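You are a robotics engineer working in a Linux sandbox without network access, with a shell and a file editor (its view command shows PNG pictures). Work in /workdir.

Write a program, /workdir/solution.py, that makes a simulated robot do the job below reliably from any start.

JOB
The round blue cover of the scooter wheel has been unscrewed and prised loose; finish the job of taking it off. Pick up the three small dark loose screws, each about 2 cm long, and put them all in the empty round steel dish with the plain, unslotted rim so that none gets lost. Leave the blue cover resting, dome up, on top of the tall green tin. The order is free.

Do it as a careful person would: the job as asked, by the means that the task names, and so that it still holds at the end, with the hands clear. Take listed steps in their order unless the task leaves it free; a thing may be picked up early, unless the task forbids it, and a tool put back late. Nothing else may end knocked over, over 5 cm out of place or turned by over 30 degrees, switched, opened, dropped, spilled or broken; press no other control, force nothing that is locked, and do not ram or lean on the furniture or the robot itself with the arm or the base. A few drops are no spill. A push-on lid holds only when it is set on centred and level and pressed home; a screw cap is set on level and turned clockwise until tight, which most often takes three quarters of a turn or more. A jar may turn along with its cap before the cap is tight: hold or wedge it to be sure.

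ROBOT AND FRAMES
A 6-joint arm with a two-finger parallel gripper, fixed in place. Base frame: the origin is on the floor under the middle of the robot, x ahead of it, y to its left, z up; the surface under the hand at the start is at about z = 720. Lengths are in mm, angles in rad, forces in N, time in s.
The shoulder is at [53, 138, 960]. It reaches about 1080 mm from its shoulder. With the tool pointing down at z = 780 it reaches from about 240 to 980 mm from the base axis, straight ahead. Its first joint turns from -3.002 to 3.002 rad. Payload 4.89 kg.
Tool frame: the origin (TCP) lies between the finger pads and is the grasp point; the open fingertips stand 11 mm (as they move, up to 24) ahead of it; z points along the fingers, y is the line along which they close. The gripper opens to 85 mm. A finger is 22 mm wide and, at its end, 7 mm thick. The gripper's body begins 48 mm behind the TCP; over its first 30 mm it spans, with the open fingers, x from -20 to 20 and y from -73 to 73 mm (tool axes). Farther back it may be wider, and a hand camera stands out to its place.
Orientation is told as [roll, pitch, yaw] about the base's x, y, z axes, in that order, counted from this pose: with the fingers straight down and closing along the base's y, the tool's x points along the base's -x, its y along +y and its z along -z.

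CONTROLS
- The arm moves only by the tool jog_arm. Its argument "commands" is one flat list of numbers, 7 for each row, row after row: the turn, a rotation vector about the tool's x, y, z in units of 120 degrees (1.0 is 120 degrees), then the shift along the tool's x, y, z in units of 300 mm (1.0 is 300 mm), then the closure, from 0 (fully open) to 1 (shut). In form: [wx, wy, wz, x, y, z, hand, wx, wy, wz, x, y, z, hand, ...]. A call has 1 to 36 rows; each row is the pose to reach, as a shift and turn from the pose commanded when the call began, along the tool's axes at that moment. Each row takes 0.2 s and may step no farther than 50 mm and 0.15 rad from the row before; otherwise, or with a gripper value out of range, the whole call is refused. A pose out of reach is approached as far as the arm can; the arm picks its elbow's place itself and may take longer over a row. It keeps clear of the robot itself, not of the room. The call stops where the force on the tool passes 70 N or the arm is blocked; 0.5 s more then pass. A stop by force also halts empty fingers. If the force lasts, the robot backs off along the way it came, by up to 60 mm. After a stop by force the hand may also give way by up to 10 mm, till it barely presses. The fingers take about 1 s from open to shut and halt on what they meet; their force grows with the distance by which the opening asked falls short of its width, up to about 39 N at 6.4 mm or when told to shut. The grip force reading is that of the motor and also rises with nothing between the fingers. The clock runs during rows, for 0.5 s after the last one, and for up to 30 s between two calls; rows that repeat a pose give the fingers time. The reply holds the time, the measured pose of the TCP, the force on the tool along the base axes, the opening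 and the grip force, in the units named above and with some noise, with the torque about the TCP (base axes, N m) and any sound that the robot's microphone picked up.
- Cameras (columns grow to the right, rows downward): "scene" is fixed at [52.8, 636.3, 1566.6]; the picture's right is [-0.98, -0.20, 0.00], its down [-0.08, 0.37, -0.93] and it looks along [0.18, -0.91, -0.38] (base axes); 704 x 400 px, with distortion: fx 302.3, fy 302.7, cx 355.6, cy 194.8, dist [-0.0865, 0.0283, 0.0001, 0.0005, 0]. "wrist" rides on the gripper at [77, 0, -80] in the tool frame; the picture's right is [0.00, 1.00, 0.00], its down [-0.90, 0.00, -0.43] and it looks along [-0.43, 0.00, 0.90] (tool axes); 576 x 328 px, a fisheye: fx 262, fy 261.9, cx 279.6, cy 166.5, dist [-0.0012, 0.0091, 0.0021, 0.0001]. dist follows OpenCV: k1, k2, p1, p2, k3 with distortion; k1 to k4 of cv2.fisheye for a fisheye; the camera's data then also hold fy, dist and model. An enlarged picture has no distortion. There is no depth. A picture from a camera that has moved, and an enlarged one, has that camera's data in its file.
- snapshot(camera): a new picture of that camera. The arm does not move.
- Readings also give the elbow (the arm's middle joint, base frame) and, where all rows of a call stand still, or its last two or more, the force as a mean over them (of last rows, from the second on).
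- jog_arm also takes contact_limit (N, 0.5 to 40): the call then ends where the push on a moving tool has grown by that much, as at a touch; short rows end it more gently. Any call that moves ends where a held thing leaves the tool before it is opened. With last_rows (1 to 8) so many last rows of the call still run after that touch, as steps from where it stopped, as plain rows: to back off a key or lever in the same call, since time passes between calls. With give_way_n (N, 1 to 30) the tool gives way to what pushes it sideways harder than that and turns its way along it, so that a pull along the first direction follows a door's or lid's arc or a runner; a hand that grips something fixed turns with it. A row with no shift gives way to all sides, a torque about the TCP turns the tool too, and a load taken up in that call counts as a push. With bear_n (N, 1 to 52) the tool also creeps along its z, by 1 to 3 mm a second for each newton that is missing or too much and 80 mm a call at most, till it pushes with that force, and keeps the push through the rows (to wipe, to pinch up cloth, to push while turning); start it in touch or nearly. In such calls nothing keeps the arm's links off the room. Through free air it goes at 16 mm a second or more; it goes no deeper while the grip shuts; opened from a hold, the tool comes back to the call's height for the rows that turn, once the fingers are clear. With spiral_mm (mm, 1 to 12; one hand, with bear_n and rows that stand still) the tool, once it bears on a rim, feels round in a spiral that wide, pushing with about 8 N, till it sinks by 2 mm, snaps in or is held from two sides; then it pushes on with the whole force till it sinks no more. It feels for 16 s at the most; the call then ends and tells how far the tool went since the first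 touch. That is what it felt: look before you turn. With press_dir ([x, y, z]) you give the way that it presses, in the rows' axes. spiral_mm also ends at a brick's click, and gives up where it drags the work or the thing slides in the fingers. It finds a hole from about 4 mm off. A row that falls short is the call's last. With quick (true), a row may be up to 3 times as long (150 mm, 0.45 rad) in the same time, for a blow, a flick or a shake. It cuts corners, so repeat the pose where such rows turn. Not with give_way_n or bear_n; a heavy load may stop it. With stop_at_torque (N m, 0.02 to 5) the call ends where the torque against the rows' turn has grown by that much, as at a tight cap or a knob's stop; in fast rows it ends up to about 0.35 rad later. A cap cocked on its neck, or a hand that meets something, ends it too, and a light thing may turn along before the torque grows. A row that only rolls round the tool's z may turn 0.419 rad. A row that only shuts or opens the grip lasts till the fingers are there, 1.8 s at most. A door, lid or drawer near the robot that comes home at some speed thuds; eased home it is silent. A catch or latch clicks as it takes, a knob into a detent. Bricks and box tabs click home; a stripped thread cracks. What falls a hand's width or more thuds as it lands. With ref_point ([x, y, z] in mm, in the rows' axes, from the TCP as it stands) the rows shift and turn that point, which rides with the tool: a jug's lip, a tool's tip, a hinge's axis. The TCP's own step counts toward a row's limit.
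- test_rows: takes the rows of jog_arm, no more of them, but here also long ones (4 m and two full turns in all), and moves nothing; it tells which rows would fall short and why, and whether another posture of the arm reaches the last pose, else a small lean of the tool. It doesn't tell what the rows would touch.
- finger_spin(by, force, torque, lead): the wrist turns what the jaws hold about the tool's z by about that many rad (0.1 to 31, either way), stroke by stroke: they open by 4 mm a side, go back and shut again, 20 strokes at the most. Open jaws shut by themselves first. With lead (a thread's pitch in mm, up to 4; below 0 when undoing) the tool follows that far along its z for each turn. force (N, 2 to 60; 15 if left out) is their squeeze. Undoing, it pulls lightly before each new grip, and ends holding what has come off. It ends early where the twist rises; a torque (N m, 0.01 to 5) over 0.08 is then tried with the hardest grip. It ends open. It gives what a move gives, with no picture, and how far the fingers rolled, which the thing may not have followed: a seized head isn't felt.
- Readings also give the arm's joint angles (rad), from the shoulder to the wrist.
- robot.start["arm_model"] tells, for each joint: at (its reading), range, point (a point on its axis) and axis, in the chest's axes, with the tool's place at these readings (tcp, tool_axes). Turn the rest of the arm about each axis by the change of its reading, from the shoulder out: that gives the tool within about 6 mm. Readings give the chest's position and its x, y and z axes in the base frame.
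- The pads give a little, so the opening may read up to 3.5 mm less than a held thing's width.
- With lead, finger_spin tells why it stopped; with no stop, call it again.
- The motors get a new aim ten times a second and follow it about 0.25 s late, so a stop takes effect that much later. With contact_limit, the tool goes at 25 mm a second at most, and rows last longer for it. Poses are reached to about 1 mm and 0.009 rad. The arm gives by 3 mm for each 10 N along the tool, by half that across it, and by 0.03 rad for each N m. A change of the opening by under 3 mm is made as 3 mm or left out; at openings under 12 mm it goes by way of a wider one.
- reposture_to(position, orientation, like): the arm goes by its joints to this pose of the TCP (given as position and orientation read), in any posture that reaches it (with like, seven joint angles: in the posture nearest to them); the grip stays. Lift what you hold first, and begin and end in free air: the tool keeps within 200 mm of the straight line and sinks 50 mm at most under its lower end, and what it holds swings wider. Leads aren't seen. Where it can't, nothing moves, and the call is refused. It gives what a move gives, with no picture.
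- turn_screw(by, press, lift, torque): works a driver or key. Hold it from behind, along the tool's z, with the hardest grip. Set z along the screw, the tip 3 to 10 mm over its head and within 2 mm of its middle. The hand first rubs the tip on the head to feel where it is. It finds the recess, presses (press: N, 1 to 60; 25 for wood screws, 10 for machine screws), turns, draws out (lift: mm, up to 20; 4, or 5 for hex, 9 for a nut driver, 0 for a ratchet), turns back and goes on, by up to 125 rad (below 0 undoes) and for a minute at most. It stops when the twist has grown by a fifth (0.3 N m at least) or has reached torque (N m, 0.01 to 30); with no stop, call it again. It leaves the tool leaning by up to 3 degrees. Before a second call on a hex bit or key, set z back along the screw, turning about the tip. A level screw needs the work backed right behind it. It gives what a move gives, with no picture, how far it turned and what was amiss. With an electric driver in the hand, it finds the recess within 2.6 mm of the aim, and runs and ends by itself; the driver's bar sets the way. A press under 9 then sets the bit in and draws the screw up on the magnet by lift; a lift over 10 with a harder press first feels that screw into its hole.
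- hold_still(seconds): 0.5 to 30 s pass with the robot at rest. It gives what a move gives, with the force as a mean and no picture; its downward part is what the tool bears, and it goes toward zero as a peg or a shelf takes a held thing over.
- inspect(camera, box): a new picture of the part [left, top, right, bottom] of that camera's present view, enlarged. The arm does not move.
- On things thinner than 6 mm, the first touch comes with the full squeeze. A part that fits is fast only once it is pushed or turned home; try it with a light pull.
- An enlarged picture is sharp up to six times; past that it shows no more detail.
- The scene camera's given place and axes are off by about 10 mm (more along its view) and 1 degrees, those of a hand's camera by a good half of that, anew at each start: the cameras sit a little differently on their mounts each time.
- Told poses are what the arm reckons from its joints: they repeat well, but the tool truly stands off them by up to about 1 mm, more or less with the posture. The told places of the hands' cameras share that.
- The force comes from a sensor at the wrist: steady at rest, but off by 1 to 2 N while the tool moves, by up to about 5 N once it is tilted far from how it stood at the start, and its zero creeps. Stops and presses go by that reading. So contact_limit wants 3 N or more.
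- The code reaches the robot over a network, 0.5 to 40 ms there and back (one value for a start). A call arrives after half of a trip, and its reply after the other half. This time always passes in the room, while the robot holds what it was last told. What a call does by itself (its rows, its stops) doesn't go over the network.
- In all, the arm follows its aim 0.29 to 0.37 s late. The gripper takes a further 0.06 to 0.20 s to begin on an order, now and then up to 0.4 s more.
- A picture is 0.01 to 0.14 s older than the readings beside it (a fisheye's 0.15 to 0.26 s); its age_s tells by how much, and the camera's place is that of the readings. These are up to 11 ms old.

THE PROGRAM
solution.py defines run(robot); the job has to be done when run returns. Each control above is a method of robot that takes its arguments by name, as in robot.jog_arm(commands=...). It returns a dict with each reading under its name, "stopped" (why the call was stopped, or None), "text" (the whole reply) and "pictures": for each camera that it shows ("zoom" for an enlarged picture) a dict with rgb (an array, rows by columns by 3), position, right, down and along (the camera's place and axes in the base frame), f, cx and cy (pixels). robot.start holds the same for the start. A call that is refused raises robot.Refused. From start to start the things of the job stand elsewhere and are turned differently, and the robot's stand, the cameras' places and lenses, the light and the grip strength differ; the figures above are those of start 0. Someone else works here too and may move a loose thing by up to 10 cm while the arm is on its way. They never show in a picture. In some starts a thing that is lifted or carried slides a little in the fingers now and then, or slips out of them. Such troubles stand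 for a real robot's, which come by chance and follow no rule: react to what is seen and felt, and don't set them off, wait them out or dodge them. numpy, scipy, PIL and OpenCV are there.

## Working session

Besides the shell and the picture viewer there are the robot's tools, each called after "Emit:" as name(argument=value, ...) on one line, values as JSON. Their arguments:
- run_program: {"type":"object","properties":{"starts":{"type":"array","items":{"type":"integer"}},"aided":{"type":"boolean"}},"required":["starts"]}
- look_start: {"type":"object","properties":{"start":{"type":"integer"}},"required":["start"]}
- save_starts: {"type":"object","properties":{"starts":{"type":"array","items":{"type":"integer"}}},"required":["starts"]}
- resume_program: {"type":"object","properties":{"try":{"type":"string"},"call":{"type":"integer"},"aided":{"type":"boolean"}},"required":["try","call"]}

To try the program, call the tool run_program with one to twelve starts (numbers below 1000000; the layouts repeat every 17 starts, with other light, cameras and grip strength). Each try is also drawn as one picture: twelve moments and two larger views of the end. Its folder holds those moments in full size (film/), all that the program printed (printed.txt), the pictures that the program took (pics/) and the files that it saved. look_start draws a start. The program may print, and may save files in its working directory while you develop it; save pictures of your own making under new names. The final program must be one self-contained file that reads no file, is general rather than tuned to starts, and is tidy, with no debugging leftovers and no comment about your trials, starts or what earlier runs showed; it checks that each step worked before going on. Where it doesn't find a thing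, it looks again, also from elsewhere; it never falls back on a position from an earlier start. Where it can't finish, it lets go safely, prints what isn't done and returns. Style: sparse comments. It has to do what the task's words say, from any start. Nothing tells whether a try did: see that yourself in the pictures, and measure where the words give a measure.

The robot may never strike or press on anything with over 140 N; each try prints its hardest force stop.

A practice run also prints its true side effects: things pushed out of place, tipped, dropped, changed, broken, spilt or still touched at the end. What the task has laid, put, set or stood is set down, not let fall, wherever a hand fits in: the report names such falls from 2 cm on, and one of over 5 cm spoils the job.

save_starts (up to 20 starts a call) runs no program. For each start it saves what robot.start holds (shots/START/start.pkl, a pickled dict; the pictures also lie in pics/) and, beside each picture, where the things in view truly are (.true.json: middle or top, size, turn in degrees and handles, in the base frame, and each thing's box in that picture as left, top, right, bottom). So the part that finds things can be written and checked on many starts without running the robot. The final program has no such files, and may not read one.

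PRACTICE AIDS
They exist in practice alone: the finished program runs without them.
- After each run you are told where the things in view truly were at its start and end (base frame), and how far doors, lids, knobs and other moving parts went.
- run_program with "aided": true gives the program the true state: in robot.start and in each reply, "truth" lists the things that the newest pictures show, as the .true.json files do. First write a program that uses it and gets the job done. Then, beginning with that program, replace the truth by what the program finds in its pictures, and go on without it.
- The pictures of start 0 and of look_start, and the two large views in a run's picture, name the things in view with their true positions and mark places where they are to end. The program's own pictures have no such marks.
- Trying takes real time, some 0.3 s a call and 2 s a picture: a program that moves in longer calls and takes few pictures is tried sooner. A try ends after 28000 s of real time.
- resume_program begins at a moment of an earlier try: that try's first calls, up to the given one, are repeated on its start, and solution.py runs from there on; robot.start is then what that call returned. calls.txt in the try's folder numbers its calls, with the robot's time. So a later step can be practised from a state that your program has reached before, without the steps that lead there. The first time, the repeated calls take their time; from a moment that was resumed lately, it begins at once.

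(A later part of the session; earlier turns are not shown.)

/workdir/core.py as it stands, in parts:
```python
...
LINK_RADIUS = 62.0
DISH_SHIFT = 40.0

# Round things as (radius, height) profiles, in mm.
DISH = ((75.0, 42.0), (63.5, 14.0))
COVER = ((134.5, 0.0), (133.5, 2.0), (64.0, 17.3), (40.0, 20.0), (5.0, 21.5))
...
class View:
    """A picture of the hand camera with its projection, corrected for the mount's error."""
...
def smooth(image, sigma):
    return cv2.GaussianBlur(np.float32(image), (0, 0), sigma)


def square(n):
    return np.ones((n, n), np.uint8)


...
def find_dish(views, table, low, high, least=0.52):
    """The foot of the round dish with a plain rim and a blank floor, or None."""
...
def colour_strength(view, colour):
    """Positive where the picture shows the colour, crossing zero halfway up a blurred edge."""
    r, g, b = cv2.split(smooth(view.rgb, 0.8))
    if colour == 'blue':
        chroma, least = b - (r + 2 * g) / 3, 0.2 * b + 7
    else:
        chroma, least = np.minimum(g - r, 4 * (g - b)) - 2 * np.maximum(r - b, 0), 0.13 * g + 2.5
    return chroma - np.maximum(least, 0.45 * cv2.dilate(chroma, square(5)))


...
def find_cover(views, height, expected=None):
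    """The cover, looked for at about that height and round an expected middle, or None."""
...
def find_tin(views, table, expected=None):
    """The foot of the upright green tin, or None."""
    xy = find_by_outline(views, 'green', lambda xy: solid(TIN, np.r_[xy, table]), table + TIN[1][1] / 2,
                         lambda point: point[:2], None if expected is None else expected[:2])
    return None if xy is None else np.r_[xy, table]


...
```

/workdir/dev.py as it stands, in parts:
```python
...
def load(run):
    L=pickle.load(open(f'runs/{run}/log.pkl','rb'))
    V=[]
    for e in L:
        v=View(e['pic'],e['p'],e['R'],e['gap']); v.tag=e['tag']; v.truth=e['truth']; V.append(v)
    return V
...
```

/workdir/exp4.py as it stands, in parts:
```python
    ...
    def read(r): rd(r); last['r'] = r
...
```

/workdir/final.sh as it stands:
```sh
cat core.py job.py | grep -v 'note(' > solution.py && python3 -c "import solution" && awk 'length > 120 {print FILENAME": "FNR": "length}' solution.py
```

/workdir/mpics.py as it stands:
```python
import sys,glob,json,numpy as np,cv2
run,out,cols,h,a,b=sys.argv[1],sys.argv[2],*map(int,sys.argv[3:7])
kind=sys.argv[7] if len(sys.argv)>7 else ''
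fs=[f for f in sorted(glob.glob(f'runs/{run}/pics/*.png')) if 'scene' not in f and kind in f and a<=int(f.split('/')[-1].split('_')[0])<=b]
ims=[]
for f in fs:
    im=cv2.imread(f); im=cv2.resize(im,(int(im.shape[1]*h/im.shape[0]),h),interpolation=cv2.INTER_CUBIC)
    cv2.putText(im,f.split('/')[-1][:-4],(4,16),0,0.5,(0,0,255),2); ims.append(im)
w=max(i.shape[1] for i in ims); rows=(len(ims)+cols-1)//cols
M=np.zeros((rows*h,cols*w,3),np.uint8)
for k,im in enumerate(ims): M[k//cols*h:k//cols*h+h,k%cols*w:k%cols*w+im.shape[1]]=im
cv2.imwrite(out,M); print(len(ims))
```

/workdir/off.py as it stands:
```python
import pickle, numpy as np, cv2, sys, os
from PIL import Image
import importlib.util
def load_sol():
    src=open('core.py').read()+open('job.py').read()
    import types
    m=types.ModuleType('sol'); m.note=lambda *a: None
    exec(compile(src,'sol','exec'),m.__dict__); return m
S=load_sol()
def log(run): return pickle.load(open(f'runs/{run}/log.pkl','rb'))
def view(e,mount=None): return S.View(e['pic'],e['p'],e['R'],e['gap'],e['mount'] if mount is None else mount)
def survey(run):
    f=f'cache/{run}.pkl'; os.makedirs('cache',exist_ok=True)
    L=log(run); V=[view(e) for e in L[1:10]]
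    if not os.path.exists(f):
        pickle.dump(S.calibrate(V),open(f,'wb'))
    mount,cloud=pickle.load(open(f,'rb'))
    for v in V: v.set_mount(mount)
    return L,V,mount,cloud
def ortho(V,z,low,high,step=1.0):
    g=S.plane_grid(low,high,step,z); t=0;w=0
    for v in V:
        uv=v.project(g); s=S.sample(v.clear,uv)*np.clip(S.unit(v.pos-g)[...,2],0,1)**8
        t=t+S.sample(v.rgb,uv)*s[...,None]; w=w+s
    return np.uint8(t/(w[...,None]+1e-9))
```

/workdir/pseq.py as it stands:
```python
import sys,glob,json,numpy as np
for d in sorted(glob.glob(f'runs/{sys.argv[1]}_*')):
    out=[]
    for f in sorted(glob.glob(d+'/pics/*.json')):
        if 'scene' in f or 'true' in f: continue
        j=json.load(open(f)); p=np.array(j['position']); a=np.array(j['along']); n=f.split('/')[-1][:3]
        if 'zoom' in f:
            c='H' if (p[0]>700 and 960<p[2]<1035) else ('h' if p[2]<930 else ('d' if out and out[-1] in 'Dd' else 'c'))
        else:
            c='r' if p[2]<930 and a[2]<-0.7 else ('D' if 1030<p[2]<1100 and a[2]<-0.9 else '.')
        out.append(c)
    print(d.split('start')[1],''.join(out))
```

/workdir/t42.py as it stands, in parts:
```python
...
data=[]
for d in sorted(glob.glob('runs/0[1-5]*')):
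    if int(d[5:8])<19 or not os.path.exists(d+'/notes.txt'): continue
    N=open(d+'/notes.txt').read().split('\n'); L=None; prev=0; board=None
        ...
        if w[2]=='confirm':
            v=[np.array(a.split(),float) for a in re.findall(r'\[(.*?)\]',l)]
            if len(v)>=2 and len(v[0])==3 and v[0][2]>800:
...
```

View /workdir/v/m.png

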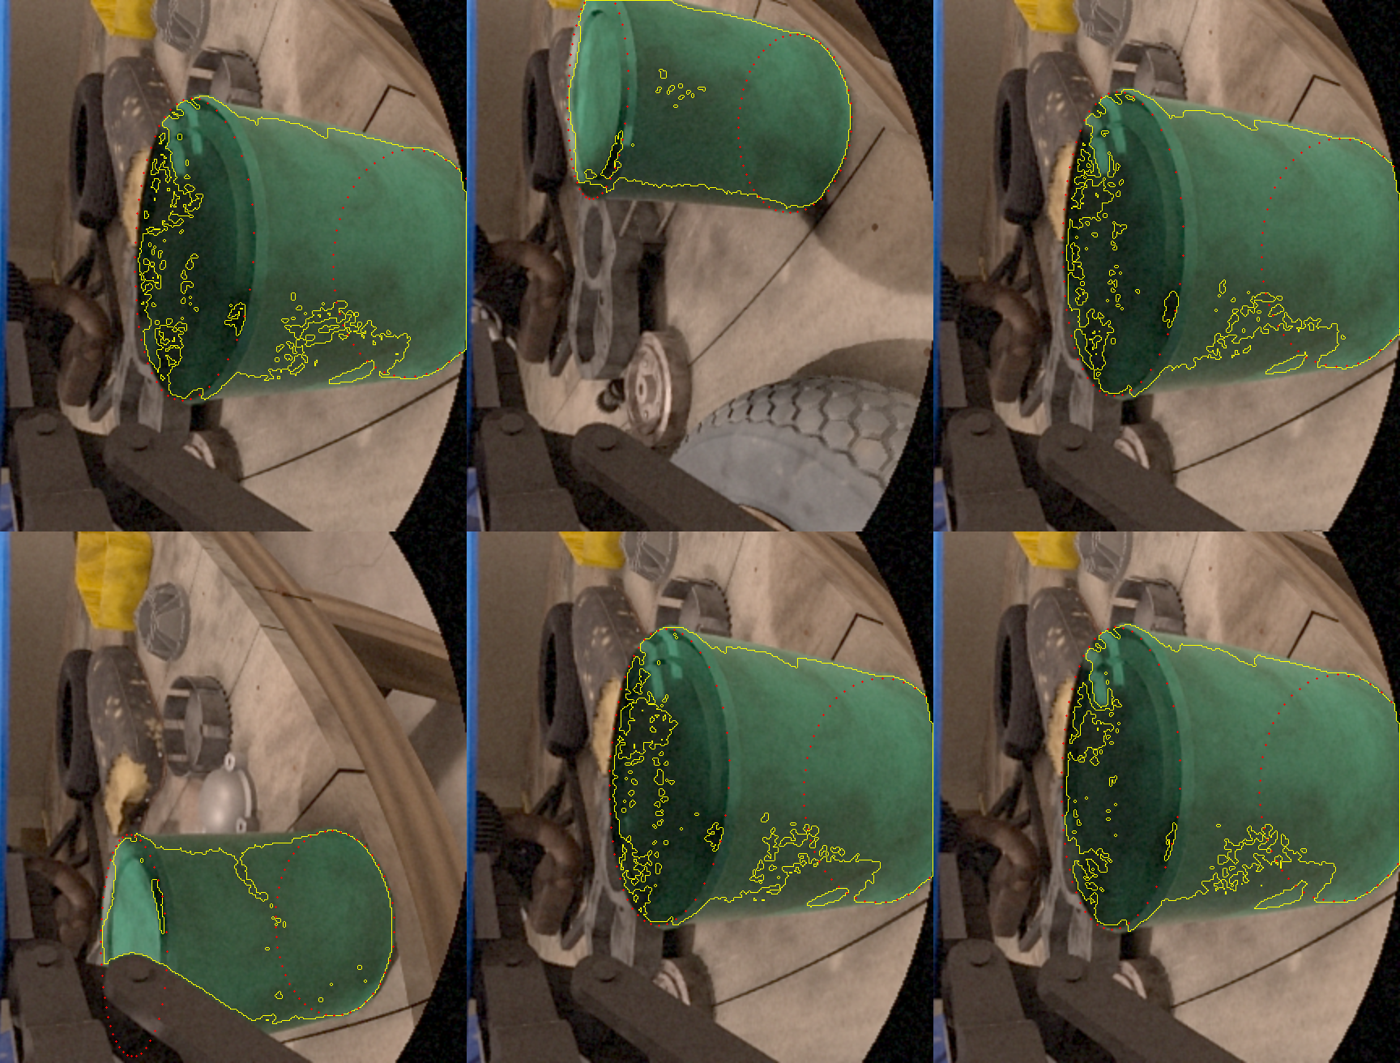

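```bash
cd /workdir && cat > t47.py <<'EOF'
from off import *
import glob,re
data=[]
for d in sorted(glob.glob('runs/0[1-5]*')):
    if int(d[5:8])<19 or not os.path.exists(d+'/notes.txt'): continue
    N=open(d+'/notes.txt').read().split('\n')
    held=[int(l.split()[1][1:]) for l in N if ' held ' in l]
    if not held: continue
    room=[l for l in N if ' room ' in l][0]; table=float(re.sub(r'\[.*?\]','',room).split()[3])
    G=[np.array(re.findall(r'\[(.*?)\]',l)[0].split(),float) for l in N if ' green [' in l]
    L=pickle.load(open(d+'/log.pkl','rb'))
    T=[t['centre'] for e in L for t in (e['truth'] or []) if t['name']=='grease tin']
    tin=np.array(T[-1][:2],float) if T else None
    mount=L[-1]['mount']
    for e in L: e['truth']=None
    data.append(dict(run=d[5:],table=table,tin=tin,est=G[0],survey=L[1:10],held=[L[k] for k in held],after=L[-2:],mount=mount))
print(len(data),sum(e['tin'] is not None for e in data)); pickle.dump(data,open('cache/tin.pkl','wb'))
for e in data:
    v=e['held'][0]['pic']['rgb'].astype(float); m=v.mean(-1)>20
    e['rg']=np.median(v[m][:,0]/(v[m][:,1]+1)); e['bg']=np.median(v[m][:,2]/(v[m][:,1]+1))
print(np.percentile([[e['rg'],e['bg']] for e in data],[0,5,25,50,75,95,100],axis=0).T.round(2))
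print([(e['run'],round(e['rg'],2),round(e['bg'],2)) for e in sorted(data,key=lambda e:-e['rg'])[:6]])
EOF
python3 t47.py; ls -la cache/tin.pkl; nproc; grep -h " green .*, 1)$" runs/0[2-5]*/notes.txt | sed 's/.*(\([0-9]*\),.*/\1/' | sort -n | awk '{a[NR]=$1} END{print NR; for(i=1;i<=25;i++) printf "%s ",a[i]; print "median",a[int(NR/2)]}'
```

```text
33 8
[[0.98 0.99 1.01 1.05 1.1  1.16 1.33]
 [0.7  0.75 0.8  0.82 0.84 0.87 0.92]]
[('056_start912322', np.float64(1.33), np.float64(0.7)), ('036_start225', np.float64(1.18), np.float64(0.76)), ('021_start62', np.float64(1.15), np.float64(0.74)), ('021_start65', np.float64(1.11), np.float64(0.84)), ('021_start56', np.float64(1.11), np.float64(0.82)), ('033_start5012', np.float64(1.1), np.float64(0.78))]
-rw-r--r-- 1 agent agent 244514719 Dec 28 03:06 cache/tin.pkl
2
37
0 0 0 63 67 73 90 90 112 128 135 140 141 147 149 150 151 152 152 152 153 156 157 159 159 median 152
```

```bash
cd /workdir && cat > t48.py <<'EOF'
import glob,json,numpy as np,cv2
rows=[];seen=set()
for d in sorted(glob.glob('runs/0[2-5]*'))[::-1]:
    st=d.split('start')[1]
    if st in seen: continue
    fs=sorted(glob.glob(d+'/pics/*_wrist.png'))
    if len(fs)<18: continue
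    seen.add(st)
    def med(f):
        v=cv2.imread(f)[::4,::4,::-1].astype(float); v=v[:,8:-8].reshape(-1,3)+1
        return np.median(v/v[:,1:2],0)[[0,2]]
    sv=np.array([med(f) for f in fs[1:10]]); 
    rows.append((st,np.median(sv,0),sv,med(fs[-3]),med(fs[-1])))
print(len(rows))
P=[0,1,5,25,50,75,95,99,100]
A=np.array([r[1] for r in rows]); print('survey',np.percentile(A,P,axis=0).T.round(2))
print('per view / run', np.percentile(np.concatenate([r[2]/r[1] for r in rows]),P,axis=0).T.round(2))
print('held / run', np.percentile([r[3]/r[1] for r in rows],P,axis=0).T.round(2))
print('after / run', np.percentile([r[4]/r[1] for r in rows],P,axis=0).T.round(2))
print([(r[0],r[1].round(2).tolist()) for r in sorted(rows,key=lambda r:-r[1][0])[:8]])
print([(r[0],r[1].round(2).tolist()) for r in sorted(rows,key=lambda r:r[1][0])[:5]])
EOF
python3 t48.py
```

```text
172
survey [[0.92 0.97 1.   1.03 1.05 1.07 1.11 1.19 1.32]
 [0.8  0.83 0.85 0.88 0.9  0.92 0.95 0.97 0.99]]
per view / run [[0.97 0.98 0.98 0.99 1.   1.01 1.02 1.03 1.03]
 [0.96 0.96 0.97 0.98 1.   1.01 1.02 1.02 1.03]]
held / run [[0.95 0.96 0.98 0.99 1.   1.01 1.03 1.04 1.05]
 [0.89 0.89 0.9  0.92 0.95 0.96 1.01 1.04 1.05]]
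after / run [[0.97 0.98 0.98 0.99 1.   1.01 1.02 1.03 1.05]
 [0.9  0.91 0.92 0.94 0.96 0.98 1.01 1.02 1.03]]
[('912322', [1.32, 0.8]), ('210', [1.21, 0.83]), ('68', [1.18, 0.84]), ('31020', [1.14, 0.84]), ('81', [1.13, 0.85]), ('86', [1.12, 0.86]), ('83', [1.12, 0.84]), ('7010', [1.12, 0.86])]
[('5013', [0.92, 0.99]), ('87', [0.96, 0.97]), ('880002', [0.98, 0.94]), ('5021', [0.98, 0.94]), ('84', [0.99, 0.95])]
```

```bash
cd /workdir && cat > t49.py <<'EOF'
from off import *
from multiprocessing import Pool
D=pickle.load(open('cache/tin.pkl','rb'))
def mk(mode):
    def colour_strength(view, colour):
        rgb=S.smooth(view.rgb,0.8)
        if mode:
            s=rgb[view.clear>0][::7]+1
            gain=np.array([1.05,1,0.88])/np.median(s/s[:,1:2],0)
            if mode==1: gain[2]=1
            rgb=np.float32(rgb*gain)
        r,g,b=cv2.split(rgb)
        if colour == 'blue':
            chroma, least = b - (r + 2 * g) / 3, 0.2 * b + 7
        else:
            chroma, least = np.minimum(g - r, 4 * (g - b)) - 2 * np.maximum(r - b, 0), 0.13 * g + 2.5
        return chroma - np.maximum(least, 0.45 * cv2.dilate(chroma, S.square(5)))
    return colour_strength
def f(i):
    e=D[i]; out=[]
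    for mode in (0,1,2):
        S.colour_strength=mk(mode); notes=[]
        S.note=lambda *a: notes.append(a)
        sv=[view(v,e['mount']) for v in e['survey']]
        S.find_tin(sv,e['table']); S.find_cover(sv,e['table']+94)
        exp=np.r_[e['est'],e['table']]
        af=[view(v) for v in e['after']]
        S.find_tin(af,e['table'],exp); S.find_cover(af,e['table']+172,exp+172*S.UP)
        for h in e['held']: S.find_tin([view(h)],e['table'],exp)
        out.append([(n[1],n[2][0] if n[2] else 0) for n in notes])
    return out
if __name__=='__main__':
    cv2.setNumThreads(1)
    R=Pool(2).map(f,range(len(D))); pickle.dump(R,open('cache/tin_fit.pkl','wb'))
    for k,name in enumerate(['tin survey','cover survey','tin after','cover after','tin held']):
        print(name)
        for m in range(3):
            sup=[x[1] for r in R for x in (r[m][k:k+1] if k<4 else r[m][4:])]
            dif=[np.linalg.norm(x[0][:3]-y[0][:3]) for r in R for x,y in zip(r[m][k:k+1] if k<4 else r[m][4:], r[0][k:k+1] if k<4 else r[0][4:]) if x[0] is not None and y[0] is not None]
            print('  ',m,np.percentile(sup,[0,5,25,50,75]).round(),'diff',np.percentile(dif,[50,90,100]).round(1))
    for m in range(3): print([ (x[0][:2].round(1).tolist(),int(x[1])) for x in R[-1][m]])
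EOF
time python3 t49.py
```

```text
tin survey
   0 [141. 244. 264. 299. 333.] diff [0. 0. 0.]
   1 [240. 249. 266. 296. 333.] diff [0.1 0.5 1.6]
   2 [241. 259. 265. 296. 330.] diff [0.2 0.6 2. ]
cover survey
   0 [479. 502. 603. 612. 781.] diff [0. 0. 0.]
   1 [482. 504. 606. 626. 780.] diff [0.1 0.1 0.5]
   2 [494. 504. 605. 621. 777.] diff [0.3 0.6 1. ]
tin after
   0 [  0.   0. 125. 144. 154.] diff [0. 0. 0.]
   1 [  0.   0. 130. 147. 154.] diff [0.1 0.3 1.4]
   2 [  0.   0. 127. 143. 152.] diff [0.1 0.4 1.8]
cover after
   0 [  0.   0. 328. 338. 346.] diff [0. 0. 0.]
   1 [  0.   0. 328. 337. 346.] diff [0.000e+00 1.000e-01 7.091e+02]
   2 [  0.   0. 330. 338. 348.] diff [1.000e-01 2.600e+00 6.376e+02]
tin held
   0 [  0.   0.   0. 138. 159.] diff [0. 0. 0.]
   1 [  0.   0.   0. 139. 161.] diff [ 0.2  1.4 20.5]
   2 [  0.   0.   0. 144. 156.] diff [ 0.3  2.2 21.4]
[([510.6, -754.1], 141), ([499.9, -290.3], 597), ([512.2, -753.4], 112), ([515.0, -759.1], 338), ([513.5, -755.1], 0), ([511.3, -754.9], 90), ([523.0, -768.6], 0), ([512.6, -751.2], 63), ([509.1, -751.0], 112), ([514.8, -756.4], 0), ([511.6, -753.8], 67), ([511.5, -754.3], 90), ([511.6, -752.6], 73)]
[([510.4, -752.5], 241), ([500.1, -290.2], 597), ([510.7, -753.4], 155), ([514.8, -759.1], 338), ([510.2, -752.7], 127), ([509.9, -755.3], 138), ([510.2, -752.6], 132), ([511.7, -751.0], 101), ([509.8, -751.8], 111), ([510.3, -752.9], 140), ([510.1, -753.0], 132), ([510.0, -754.4], 137), ([510.3, -752.8], 127)]
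[([510.0, -752.2], 261), ([500.3, -290.1], 604), ([510.4, -753.2], 167), ([514.6, -759.1], 340), ([509.2, -751.9], 145), ([509.2, -755.7], 140), ([509.5, -752.1], 152), ([510.6, -752.0], 100), ([510.1, -752.1], 112), ([509.4, -752.3], 137), ([509.3, -752.4], 155), ([509.7, -754.2], 151), ([509.4, -752.2], 153)]
real	1m42.487s
user	3m14.463s
sys	0m0.456s
```

```bash
cd /workdir && python3 - <<'EOF'
import pickle,numpy as np
D=pickle.load(open('cache/tin.pkl','rb')); R=pickle.load(open('cache/tin_fit.pkl','rb'))
for e,r in zip(D,R):
    print(e['run'],[int(x[1]) for x in r[0][2:]],[int(x[1]) for x in r[2][2:]], 'hand z-axis up comp',[round(float(h['R'][2,2]),1) for h in e['held']])
EOF
```

```text
021_start56 [141, 353, 0, 0, 164] [140, 356, 0, 0, 161] hand z-axis up comp [-1.0, -1.0, 0.1]
021_start57 [163, 342, 0, 178] [141, 342, 0, 173] hand z-axis up comp [-1.0, 0.1]
021_start58 [131, 337, 169] [127, 337, 167] hand z-axis up comp [0.1]
021_start59 [154, 329, 164] [150, 330, 159] hand z-axis up comp [0.1]
021_start60 [144, 338, 159] [143, 338, 156] hand z-axis up comp [0.1]
021_start61 [149, 332, 152] [144, 333, 142] hand z-axis up comp [0.1]
021_start62 [147, 340, 0, 165] [154, 341, 0, 160] hand z-axis up comp [-1.0, 0.1]
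021_start63 [144, 342, 159] [127, 345, 158] hand z-axis up comp [0.1]
021_start64 [137, 337, 150] [135, 337, 147] hand z-axis up comp [0.1]
021_start65 [177, 350, 0, 173] [169, 348, 0, 170] hand z-axis up comp [-1.0, 0.1]
021_start66 [176, 349, 151] [152, 349, 144] hand z-axis up comp [0.1]
021_start67 [106, 340, 152] [101, 350, 141] hand z-axis up comp [0.1]
022_start70 [0, 0, 0] [0, 0, 0] hand z-axis up comp [-1.0]
023_start87 [0, 131, 0] [0, 0, 0] hand z-axis up comp [-0.9]
025_start100 [153, 351, 0, 175, 140, 135, 152] [152, 352, 0, 143, 133, 132, 146] hand z-axis up comp [-1.0, 0.1, 0.1, 0.2, 0.1]
025_start101 [114, 335, 156] [102, 333, 145] hand z-axis up comp [0.1]
025_start102 [146, 330, 162] [144, 332, 165] hand z-axis up comp [0.1]
025_start103 [172, 343, 172] [169, 345, 157] hand z-axis up comp [0.1]
025_start104 [145, 344, 142] [138, 342, 131] hand z-axis up comp [0.1]
025_start105 [125, 346, 128] [133, 348, 157] hand z-axis up comp [0.1]
025_start106 [177, 351, 149] [160, 353, 146] hand z-axis up comp [0.1]
025_start107 [180, 346, 181] [176, 346, 173] hand z-axis up comp [0.1]
025_start108 [144, 337, 164] [136, 338, 167] hand z-axis up comp [0.1]
025_start109 [142, 328, 0, 157] [144, 330, 0, 146] hand z-axis up comp [-1.0, 0.1]
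025_start110 [125, 328, 147] [126, 328, 148] hand z-axis up comp [0.1]
025_start111 [152, 347, 153] [145, 348, 154] hand z-axis up comp [0.1]
033_start5012 [149, 349, 169] [148, 354, 167] hand z-axis up comp [0.1]
035_start208 [194, 0, 0, 0] [194, 0, 0, 0] hand z-axis up comp [-1.0, -0.9]
035_start214 [0, 45, 0] [0, 0, 0] hand z-axis up comp [-1.0]
036_start213 [155, 0, 0] [150, 0, 0] hand z-axis up comp [-1.0]
036_start225 [0, 23, 0] [0, 23, 0] hand z-axis up comp [-1.0]
037_start230 [0, 30, 0] [0, 39, 0] hand z-axis up comp [-1.0]
056_start912322 [112, 338, 0, 90, 0, 63, 112, 0, 67, 90, 73] [167, 340, 145, 140, 152, 100, 112, 137, 155, 151, 153] hand z-axis up comp [0.1, 0.1, 0.1, 0.0, 0.1, 0.1, 0.1, 0.0, 0.1]
```

```bash
cd /workdir && python3 - <<'EOF'
s=open('core.py').read()
s=s.replace('''    r, g, b = cv2.split(smooth(view.rgb, 0.8))
    if colour == 'blue':''','''    r, g, b = cv2.split(smooth(view.rgb, 0.8))
    warmth = float(np.median(((r + 1) / (g + 1))[view.clear > 0])) / ROOM_WARMTH
    r, b = r / warmth, b * warmth ** 0.55
    if colour == 'blue':''')
s=s.replace('''DISH_SHIFT = 40.0
''','''DISH_SHIFT = 40.0
# Red over green in the workshop under white light; pictures are balanced to it.
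ROOM_WARMTH = 1.05
''')
open('core.py','w').write(s)
EOF
cat > t50.py <<'EOF'
from off import *
import glob,json
L=log('056_start912322'); e=L[3]; p=e['pic']
A=e['R'].T@np.column_stack([p['right'],p['down'],p['along']]); o=e['R'].T@(np.array(p['position'])-e['p'])
mount=L[-1]['mount']; S.note=lambda *a: print('   ',a)
ims=[]
for f in sorted(glob.glob('runs/055_start912322/pics/*_wrist.json'))[10:]:
    j=json.load(open(f)); j['rgb']=np.array(Image.open(f[:-4]+'png').convert('RGB'))
    for k in ('position','right','down','along'): j[k]=np.array(j[k])
    R=np.column_stack([j['right'],j['down'],j['along']])@A.T; t=j['position']-R@o
    if R[2,2]>-0.9 or int(f.split('/')[-1][:3])>135: continue
    print(f[-14:],t.round(1)); v=S.View(j,t,R,85 if t[2]>900 else 12,mount)
    S.find_dish([v],719.4,np.array([450,-230]),np.array([850,170]))
EOF
python3 t50.py; python3 mpics.py 055_start912322 v/m.png 5 270 35 135 zoom
```

```text
043_wrist.json [679.9 -27.3 807.7]
    ('dish', array([650., -28.]), np.float32(0.83125794))
052_wrist.json [605.3 -27.5 962.4]
    ('dish', array([648., -28.]), np.float32(0.8885138))
088_wrist.json [658.2   1.4 808.4]
    ('dish', array([648., -26.]), np.float32(0.62098897))
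096_wrist.json [602.6 -26.6 962.5]
    ('dish', array([648., -28.]), np.float32(0.8819389))
102_wrist.json [ 767.7  167.6 1029.6]
    ('dish', array([650., -28.]), np.float32(0.6946251))
104_wrist.json [ 784.9   63.1 1029.2]
    ('dish', array([808., -30.]), np.float32(0.2747052))
106_wrist.json [ 756.8  111.9 1030. ]
    ('dish', array([650., -28.]), np.float32(0.4508335))
124_wrist.json [614.7 -27.7 803. ]
    ('dish', array([648., -28.]), np.float32(0.5242061))
132_wrist.json [602.1 -26.8 962. ]
    ('dish', array([648., -28.]), np.float32(0.89141625))
12
```

View /workdir/v/m.png

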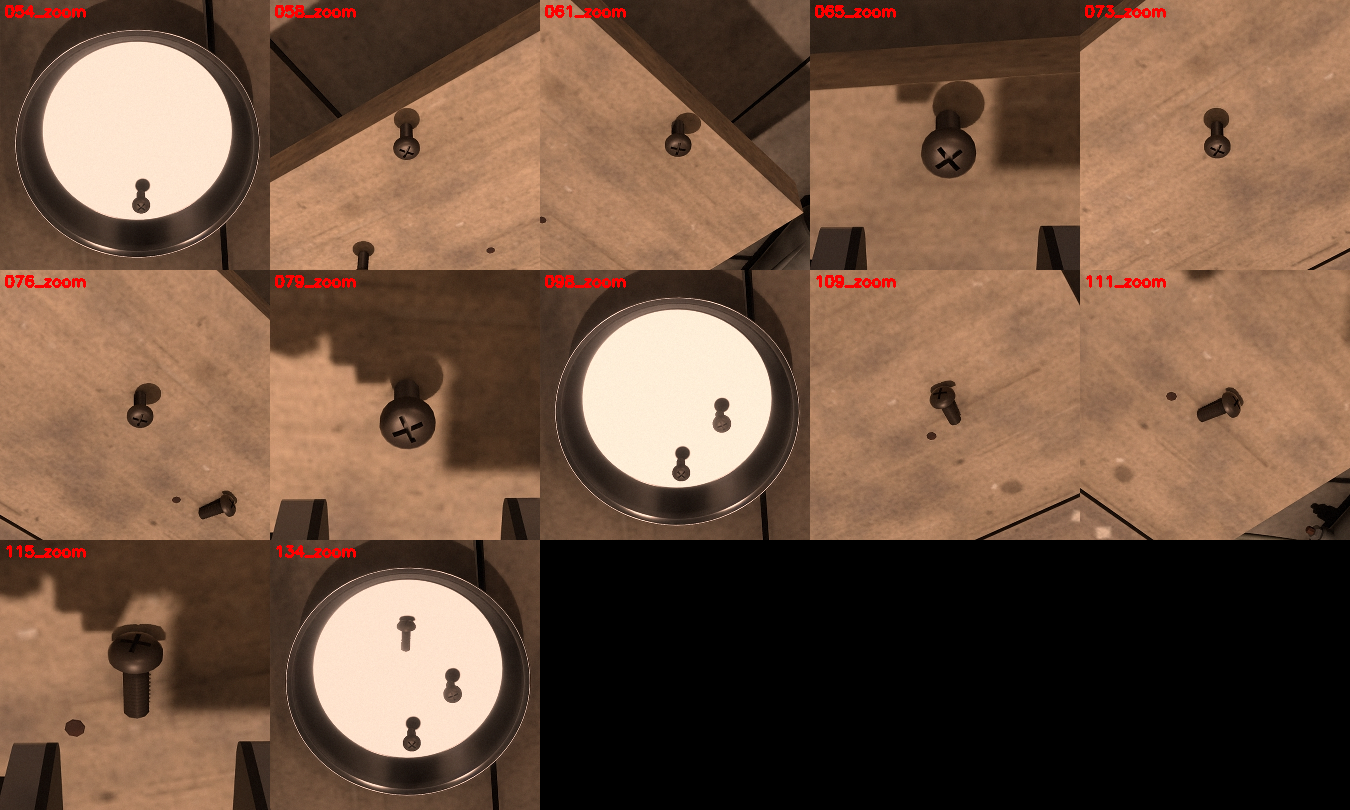

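```bash
cd /workdir && cat > t51.py <<'EOF'
from off import *
from multiprocessing import Pool
D=pickle.load(open('cache/tin.pkl','rb')); R0=pickle.load(open('cache/tin_fit.pkl','rb'))
keep=[i for i,r in enumerate(R0) if r[0][3][1]>300]
def f(i):
    e=D[i]; notes=[]; S.note=lambda *a: notes.append(a)
    sv=[view(v,e['mount']) for v in e['survey']]
    S.find_tin(sv,e['table']); S.find_cover(sv,e['table']+94)
    exp=np.r_[e['est'],e['table']]; af=[view(v) for v in e['after']]
    S.find_tin(af,e['table'],exp); S.find_cover(af,e['table']+172,exp+172*S.UP)
    for h in e['held']: S.find_tin([view(h)],e['table'],exp)
    return [(n[1],n[2][0] if n[2] else 0) for n in notes]
if __name__=='__main__':
    cv2.setNumThreads(1)
    R=Pool(2).map(f,keep)
    for k,name in enumerate(['tin survey','cover survey','tin after','cover after','tin held']):
        P=[(x,y) for i,r in zip(keep,R) for j,(x,y) in enumerate(zip(r,R0[i][0])) if j==k or (k==4 and j>4) if j<4 or D[i]['held'][j-4]['R'][2,2]>-0.5]
        print(name,'old',np.percentile([y[1] for x,y in P],[0,5,25,50]).round(),'new',np.percentile([x[1] for x,y in P],[0,5,25,50]).round(),'diff',np.percentile([np.linalg.norm(x[0][:3]-y[0][:3]) for x,y in P],[50,90,100]).round(1))
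EOF
python3 t51.py; cp core.py core_v7.py; sh final.sh; cp solution.py final_v5.py; diff final_v4.py final_v5.py
```

```text
tin survey old [141. 252. 278. 304.] new [257. 262. 279. 307.] diff [0.1 0.4 2.1]
cover survey old [497. 532. 607. 612.] new [496. 534. 608. 638.] diff [0.1 0.3 1.1]
tin after old [106. 112. 138. 146.] new [104. 111. 140. 147.] diff [0.1 0.3 1.8]
cover after old [328. 328. 337. 341.] new [326. 329. 337. 342.] diff [0.1 0.1 0.4]
tin held old [  0.   0. 128. 152.] new [108. 128. 148. 155.] diff [ 0.4  2.4 21.2]
18a19,20
> # Red over green in the workshop under white light; pictures are balanced to it.
> ROOM_WARMTH = 1.05
429a432,433
>     warmth = float(np.median(((r + 1) / (g + 1))[view.clear > 0])) / ROOM_WARMTH
>     r, b = r / warmth, b * warmth ** 0.55
```

Emit:
run_program(starts=[912322,455501,455502,455503,455504,455505,455506,455507,455508,455509,455510,455511])

```text
start 912322: the program ran to its end; ended at 201 s after 109 calls; force stops 0; side effects: none; picture: runs/057_start912322/film.png
truly, at the start (base frame, mm): cover screw middle [908.0, -9.0, 860.0], turned 138.0 degrees; steel parts dish middle [649.0, -28.0, 741.0], turned -17.0 degrees; cover screw middle [897.0, 60.0, 860.0], turned -153.0 degrees; cover screw middle [838.0, 124.0, 860.0], turned -54.0 degrees; wheel cover middle [500.0, -290.0, 824.0], turned -90.0 degrees; grease tin middle [510.0, -752.0, 809.0], turned -175.0 degrees; scooter wheel middle [620.0, -350.0, 767.0], turned -90.0 degrees
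truly, at the end (base frame, mm): cover screw middle [668.0, -57.0, 739.0], turned 52.0 degrees; steel parts dish middle [649.0, -28.0, 741.0], turned -17.0 degrees; cover screw middle [685.0, -46.0, 739.0], turned 97.0 degrees; cover screw middle [661.0, -17.0, 739.0], turned -67.0 degrees; wheel cover middle [510.0, -752.0, 901.0], turned -90.0 degrees; grease tin middle [510.0, -752.0, 809.0], turned -175.0 degrees; scooter wheel middle [620.0, -350.0, 767.0], turned -90.0 degrees
Done: the screws are in the dish and the cover rests on the tin.

start 455501: the program ran to its end; ended at 231 s after 126 calls; force stops 0; side effects: none; picture: runs/057_start455501/film.png
truly, at the start (base frame, mm): steel parts dish middle [741.0, -1.0, 741.0], turned 24.0 degrees; cover screw middle [879.0, 66.0, 860.0], turned -97.0 degrees; wheel cover middle [500.0, -340.0, 824.0], turned -90.0 degrees; grease tin middle [505.0, -755.0, 809.0], turned -92.0 degrees; spark plug middle [791.0, 251.0, 926.0], turned -90.0 degrees; old engine middle [836.0, 444.0, 852.0], turned -90.0 degrees
truly, at the end (base frame, mm): cover screw middle [715.0, -18.0, 744.0], turned -81.0 degrees; steel parts dish middle [741.0, -1.0, 741.0], turned 24.0 degrees; cover screw middle [772.0, -1.0, 744.0], turned -118.0 degrees; cover screw middle [730.0, 28.0, 744.0], turned -104.0 degrees; wheel cover middle [504.0, -757.0, 901.0], turned -88.0 degrees; grease tin middle [505.0, -755.0, 809.0], turned -92.0 degrees; scooter wheel middle [620.0, -400.0, 767.0], turned -90.0 degrees
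Done: the screws are in the dish and the cover rests on the tin.

start 455502: the program ran to its end; ended at 261 s after 142 calls; force stops 0; side effects: none; picture: runs/057_start455502/film.png
truly, at the start (base frame, mm): cover screw middle [869.0, 27.0, 860.0], turned 151.0 degrees; steel parts dish middle [739.0, 76.0, 741.0], turned -174.0 degrees; cover screw middle [909.0, -29.0, 860.0], turned -22.0 degrees; wheel cover middle [500.0, -290.0, 824.0], turned -90.0 degrees; grease tin middle [507.0, -672.0, 809.0], turned 179.0 degrees; spark plug middle [791.0, 301.0, 926.0], turned -90.0 degrees
truly, at the end (base frame, mm): cover screw middle [729.0, 105.0, 744.0], turned 155.0 degrees; steel parts dish middle [739.0, 76.0, 741.0], turned -174.0 degrees; cover screw middle [768.0, 77.0, 744.0], turned 119.0 degrees; cover screw middle [712.0, 57.0, 739.0], turned -65.0 degrees; wheel cover middle [505.0, -674.0, 901.0], turned -90.0 degrees; grease tin middle [507.0, -672.0, 809.0], turned 179.0 degrees; scooter wheel middle [620.0, -350.0, 767.0], turned -90.0 degrees
truly, parts that move: wheel axle turns from 0 (shut) to 360 (open) degrees: 0 at the start, 0 to 0 on the way, 0 at the end
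Done: the screws are in the dish and the cover rests on the tin.

start 455503: the program ran to its end; ended at 208 s after 118 calls; force stops 0; side effects: none; picture: runs/057_start455503/film.png
truly, at the start (base frame, mm): cover screw middle [943.0, 92.0, 860.0], turned -151.0 degrees; steel parts dish middle [783.0, 1.0, 741.0], turned -69.0 degrees; cover screw middle [982.0, 158.0, 860.0], turned -71.0 degrees; cover screw middle [896.0, 76.0, 860.0], turned -46.0 degrees; wheel cover middle [550.0, -290.0, 824.0], turned -90.0 degrees; grease tin middle [568.0, -685.0, 809.0], turned -2.0 degrees; spark plug middle [841.0, 301.0, 926.0], turned -90.0 degrees
truly, at the end (base frame, mm): cover screw middle [812.0, -1.0, 744.0], turned -162.0 degrees; steel parts dish middle [783.0, 1.0, 741.0], turned -69.0 degrees; cover screw middle [780.0, 27.0, 739.0], turned -95.0 degrees; cover screw middle [757.0, -17.0, 744.0], turned -46.0 degrees; wheel cover middle [568.0, -686.0, 901.0], turned -90.0 degrees; grease tin middle [568.0, -685.0, 809.0], turned -2.0 degrees; scooter wheel middle [670.0, -350.0, 767.0], turned -90.0 degrees
Done: the screws are in the dish and the cover rests on the tin.

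start 455504: the program ran to its end; ended at 233 s after 132 calls; force stops 0; side effects: none; picture: runs/057_start455504/film.png
truly, at the start (base frame, mm): steel parts dish middle [535.0, 33.0, 741.0], turned 78.0 degrees; wheel cover middle [500.0, -340.0, 824.0], turned -90.0 degrees; grease tin middle [550.0, -750.0, 809.0], turned -90.0 degrees; scooter wheel middle [620.0, -400.0, 767.0], turned -90.0 degrees
truly, at the end (base frame, mm): cover screw middle [526.0, 61.0, 744.0], turned 144.0 degrees; steel parts dish middle [535.0, 33.0, 741.0], turned 78.0 degrees; cover screw middle [532.0, 18.0, 739.0], turned -89.0 degrees; cover screw middle [565.0, 31.0, 744.0], turned 109.0 degrees; wheel cover middle [549.0, -752.0, 901.0], turned -90.0 degrees; grease tin middle [550.0, -750.0, 809.0], turned -90.0 degrees; scooter wheel middle [620.0, -400.0, 767.0], turned -90.0 degrees
Done: the screws are in the dish and the cover rests on the tin.

start 455505: the program ran to its end; ended at 232 s after 132 calls; force stops 0; side effects: none; picture: runs/057_start455505/film.png
truly, at the start (base frame, mm): cover screw middle [953.0, -94.0, 860.0], turned -115.0 degrees; steel parts dish middle [694.0, -67.0, 741.0], turned 4.0 degrees; cover screw middle [978.0, 95.0, 860.0], turned 61.0 degrees; cover screw middle [919.0, -74.0, 860.0], turned -176.0 degrees; wheel cover middle [550.0, -340.0, 824.0], turned -90.0 degrees; grease tin middle [578.0, -715.0, 809.0], turned 92.0 degrees; spark plug middle [841.0, 251.0, 926.0], turned -90.0 degrees; screwdriver middle [924.0, -235.0, 865.0], turned 6.0 degrees
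truly, at the end (base frame, mm): cover screw middle [646.0, -94.0, 742.0], turned -93.0 degrees; steel parts dish middle [694.0, -67.0, 741.0], turned 4.0 degrees; cover screw middle [723.0, -65.0, 744.0], turned 47.0 degrees; cover screw middle [684.0, -38.0, 744.0], turned -176.0 degrees; wheel cover middle [578.0, -715.0, 901.0], turned -90.0 degrees; grease tin middle [578.0, -715.0, 809.0], turned 93.0 degrees; scooter wheel middle [670.0, -400.0, 767.0], turned -90.0 degrees
truly, parts that move: wheel axle turns from 0 (shut) to 360 (open) degrees: 0 at the start, 0 to 0 on the way, 0 at the end
Done: the screws are in the dish and the cover rests on the tin.

start 455506: the program ran to its end; ended at 220 s after 118 calls; force stops 0; side effects: none; picture: runs/057_start455506/film.png
truly, at the start (base frame, mm): steel parts dish middle [793.0, 65.0, 741.0], turned 161.0 degrees; cover screw middle [916.0, -21.0, 860.0], turned 169.0 degrees; wheel cover middle [550.0, -290.0, 824.0], turned -90.0 degrees; grease tin middle [554.0, -713.0, 809.0], turned -10.0 degrees; scooter wheel middle [670.0, -350.0, 767.0], turned -90.0 degrees; screwdriver middle [924.0, -185.0, 865.0], turned 6.0 degrees
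truly, at the end (base frame, mm): cover screw middle [770.0, 46.0, 744.0], turned 14.0 degrees; steel parts dish middle [793.0, 65.0, 741.0], turned 161.0 degrees; cover screw middle [824.0, 63.0, 744.0], turned -137.0 degrees; cover screw middle [784.0, 94.0, 744.0], turned 172.0 degrees; wheel cover middle [556.0, -717.0, 901.0], turned -89.0 degrees; grease tin middle [554.0, -713.0, 809.0], turned -10.0 degrees; scooter wheel middle [670.0, -350.0, 767.0], turned -90.0 degrees
Done: the screws are in the dish and the cover rests on the tin.

start 455507: the program ran to its end; ended at 240 s after 130 calls; force stops 0; side effects: none; picture: runs/057_start455507/film.png
truly, at the start (base frame, mm): cover screw middle [895.0, 85.0, 860.0], turned 18.0 degrees; steel parts dish middle [710.0, -62.0, 741.0], turned -7.0 degrees; cover screw middle [813.0, -2.0, 860.0], turned 73.0 degrees; wheel cover middle [450.0, -340.0, 824.0], turned -90.0 degrees; grease tin middle [498.0, -768.0, 809.0], turned 177.0 degrees; scooter wheel middle [570.0, -400.0, 767.0], turned -90.0 degrees; screwdriver middle [824.0, -235.0, 865.0], turned 6.0 degrees; hammer middle [885.0, -477.0, 861.0], turned -93.0 degrees
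truly, at the end (base frame, mm): cover screw middle [757.0, -68.0, 739.0], turned 65.0 degrees; steel parts dish middle [710.0, -62.0, 741.0], turned -7.0 degrees; cover screw middle [718.0, -36.0, 744.0], turned -156.0 degrees; cover screw middle [680.0, -62.0, 739.0], turned -59.0 degrees; wheel cover middle [498.0, -769.0, 901.0], turned -87.0 degrees; grease tin middle [498.0, -768.0, 809.0], turned 177.0 degrees; scooter wheel middle [570.0, -400.0, 767.0], turned -90.0 degrees
Done: the screws are in the dish and the cover rests on the tin.

start 455508: the program ran to its end; ended at 234 s after 131 calls; force stops 0; side effects: none; picture: runs/057_start455508/film.png
truly, at the start (base frame, mm): cover screw middle [891.0, -72.0, 860.0], turned -30.0 degrees; steel parts dish middle [621.0, -19.0, 741.0], turned 167.0 degrees; wheel cover middle [550.0, -340.0, 824.0], turned -90.0 degrees; grease tin middle [578.0, -764.0, 809.0], turned -160.0 degrees; spark plug middle [841.0, 251.0, 926.0], turned -90.0 degrees
truly, at the end (base frame, mm): cover screw middle [612.0, 10.0, 744.0], turned -40.0 degrees; steel parts dish middle [621.0, -19.0, 741.0], turned 167.0 degrees; cover screw middle [652.0, -19.0, 744.0], turned -19.0 degrees; cover screw middle [591.0, -38.0, 739.0], turned -100.0 degrees; wheel cover middle [577.0, -765.0, 901.0], turned -87.0 degrees; grease tin middle [578.0, -764.0, 809.0], turned -160.0 degrees; scooter wheel middle [670.0, -400.0, 767.0], turned -90.0 degrees
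Done: the screws are in the dish and the cover rests on the tin.

start 455509: the program ran to its end; ended at 266 s after 146 calls; force stops 0; side effects: none; picture: runs/057_start455509/film.png
truly, at the start (base frame, mm): cover screw middle [894.0, 16.0, 860.0], turned 5.0 degrees; steel parts dish middle [737.0, 51.0, 741.0], turned -180.0 degrees; cover screw middle [854.0, 145.0, 860.0], turned -171.0 degrees; wheel cover middle [500.0, -240.0, 824.0], turned -90.0 degrees; grease tin middle [521.0, -637.0, 809.0], turned 37.0 degrees; screwdriver middle [874.0, -135.0, 865.0], turned 6.0 degrees; scooter wheel middle [620.0, -300.0, 767.0], turned -90.0 degrees
truly, at the end (base frame, mm): cover screw middle [767.0, 50.0, 744.0], turned 10.0 degrees; steel parts dish middle [737.0, 51.0, 741.0], turned -180.0 degrees; cover screw middle [710.0, 32.0, 739.0], turned 162.0 degrees; cover screw middle [728.0, 53.0, 739.0], turned 10.0 degrees; wheel cover middle [522.0, -646.0, 902.0], turned -90.0 degrees; grease tin middle [521.0, -637.0, 809.0], turned 37.0 degrees; scooter wheel middle [620.0, -300.0, 767.0], turned -90.0 degrees
Done: the screws are in the dish and the cover rests on the tin.

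start 455510: the program ran to its end; ended at 244 s after 134 calls; force stops 0; side effects: none; picture: runs/057_start455510/film.png
truly, at the start (base frame, mm): steel parts dish middle [740.0, 63.0, 741.0], turned 117.0 degrees; wheel cover middle [500.0, -290.0, 824.0], turned -90.0 degrees; grease tin middle [513.0, -722.0, 809.0], turned 12.0 degrees; scooter wheel middle [620.0, -350.0, 767.0], turned -90.0 degrees
truly, at the end (base frame, mm): cover screw middle [731.0, 93.0, 744.0], turned 100.0 degrees; steel parts dish middle [740.0, 63.0, 741.0], turned 117.0 degrees; cover screw middle [738.0, 50.0, 739.0], turned -120.0 degrees; cover screw middle [770.0, 64.0, 744.0], turned -89.0 degrees; wheel cover middle [513.0, -722.0, 901.0], turned -90.0 degrees; grease tin middle [513.0, -722.0, 809.0], turned 12.0 degrees; scooter wheel middle [620.0, -350.0, 767.0], turned -90.0 degrees
truly, parts that move: wheel axle turns from 0 (shut) to 360 (open) degrees: 0 at the start, 0 to 0 on the way, 0 at the end
Done: the screws are in the dish and the cover rests on the tin.

start 455511: the program ran to its end; ended at 220 s after 122 calls; force stops 0; side effects: none; picture: runs/057_start455511/film.png
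truly, at the start (base frame, mm): steel parts dish middle [707.0, 115.0, 741.0], turned -71.0 degrees; wheel cover middle [500.0, -240.0, 824.0], turned -90.0 degrees; grease tin middle [528.0, -648.0, 809.0], turned 0.0 degrees; scooter wheel middle [620.0, -300.0, 767.0], turned -90.0 degrees
truly, at the end (base frame, mm): cover screw middle [682.0, 98.0, 744.0], turned -96.0 degrees; steel parts dish middle [707.0, 115.0, 741.0], turned -71.0 degrees; cover screw middle [696.0, 144.0, 744.0], turned -13.0 degrees; cover screw middle [738.0, 115.0, 744.0], turned 147.0 degrees; wheel cover middle [528.0, -649.0, 901.0], turned -87.0 degrees; grease tin middle [528.0, -648.0, 809.0], turned 0.0 degrees; scooter wheel middle [620.0, -300.0, 767.0], turned -90.0 degrees
Done: the screws are in the dish and the cover rests on the tin.
```

```bash
cd /workdir && python3 pseq.py 057; python3 mpics.py 057_start912322 v/m.png 6 220 26 110; cat runs/057_start912322/printed.txt
```

```text
455501 ..........cHccHrDdddHrDd...ccHrDd.....
455502 ..........ccHccHrDdddHrDd...cccccHrDd.....
455503 ..........ccHrDdddHrDdddHrDd.....
455504 ..........ccHccHrDdddHrDd...ccHrDd.....
455505 ..........ccHrDdddHrDdddH...ccHDdd.....
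455506 ..........ccHrDdddHrDdddHrDd.....
455507 ..........ccHccHrDdddHrDd...ccHrDd.....
455508 ..........ccHccHrDdddHrDd...ccHrDd.....
455509 ..........ccHrDdddHDdddddHDddd.D.ccchrDd.....
455510 ..........ccHrDdddHccHrDd...ccHrDd.....
455511 .............ccHrDdddHrDdddHrDd.....
912322 ..........ccHDdddHrDdddHrDd.....
18
Done: the screws are in the dish and the cover rests on the tin.
```

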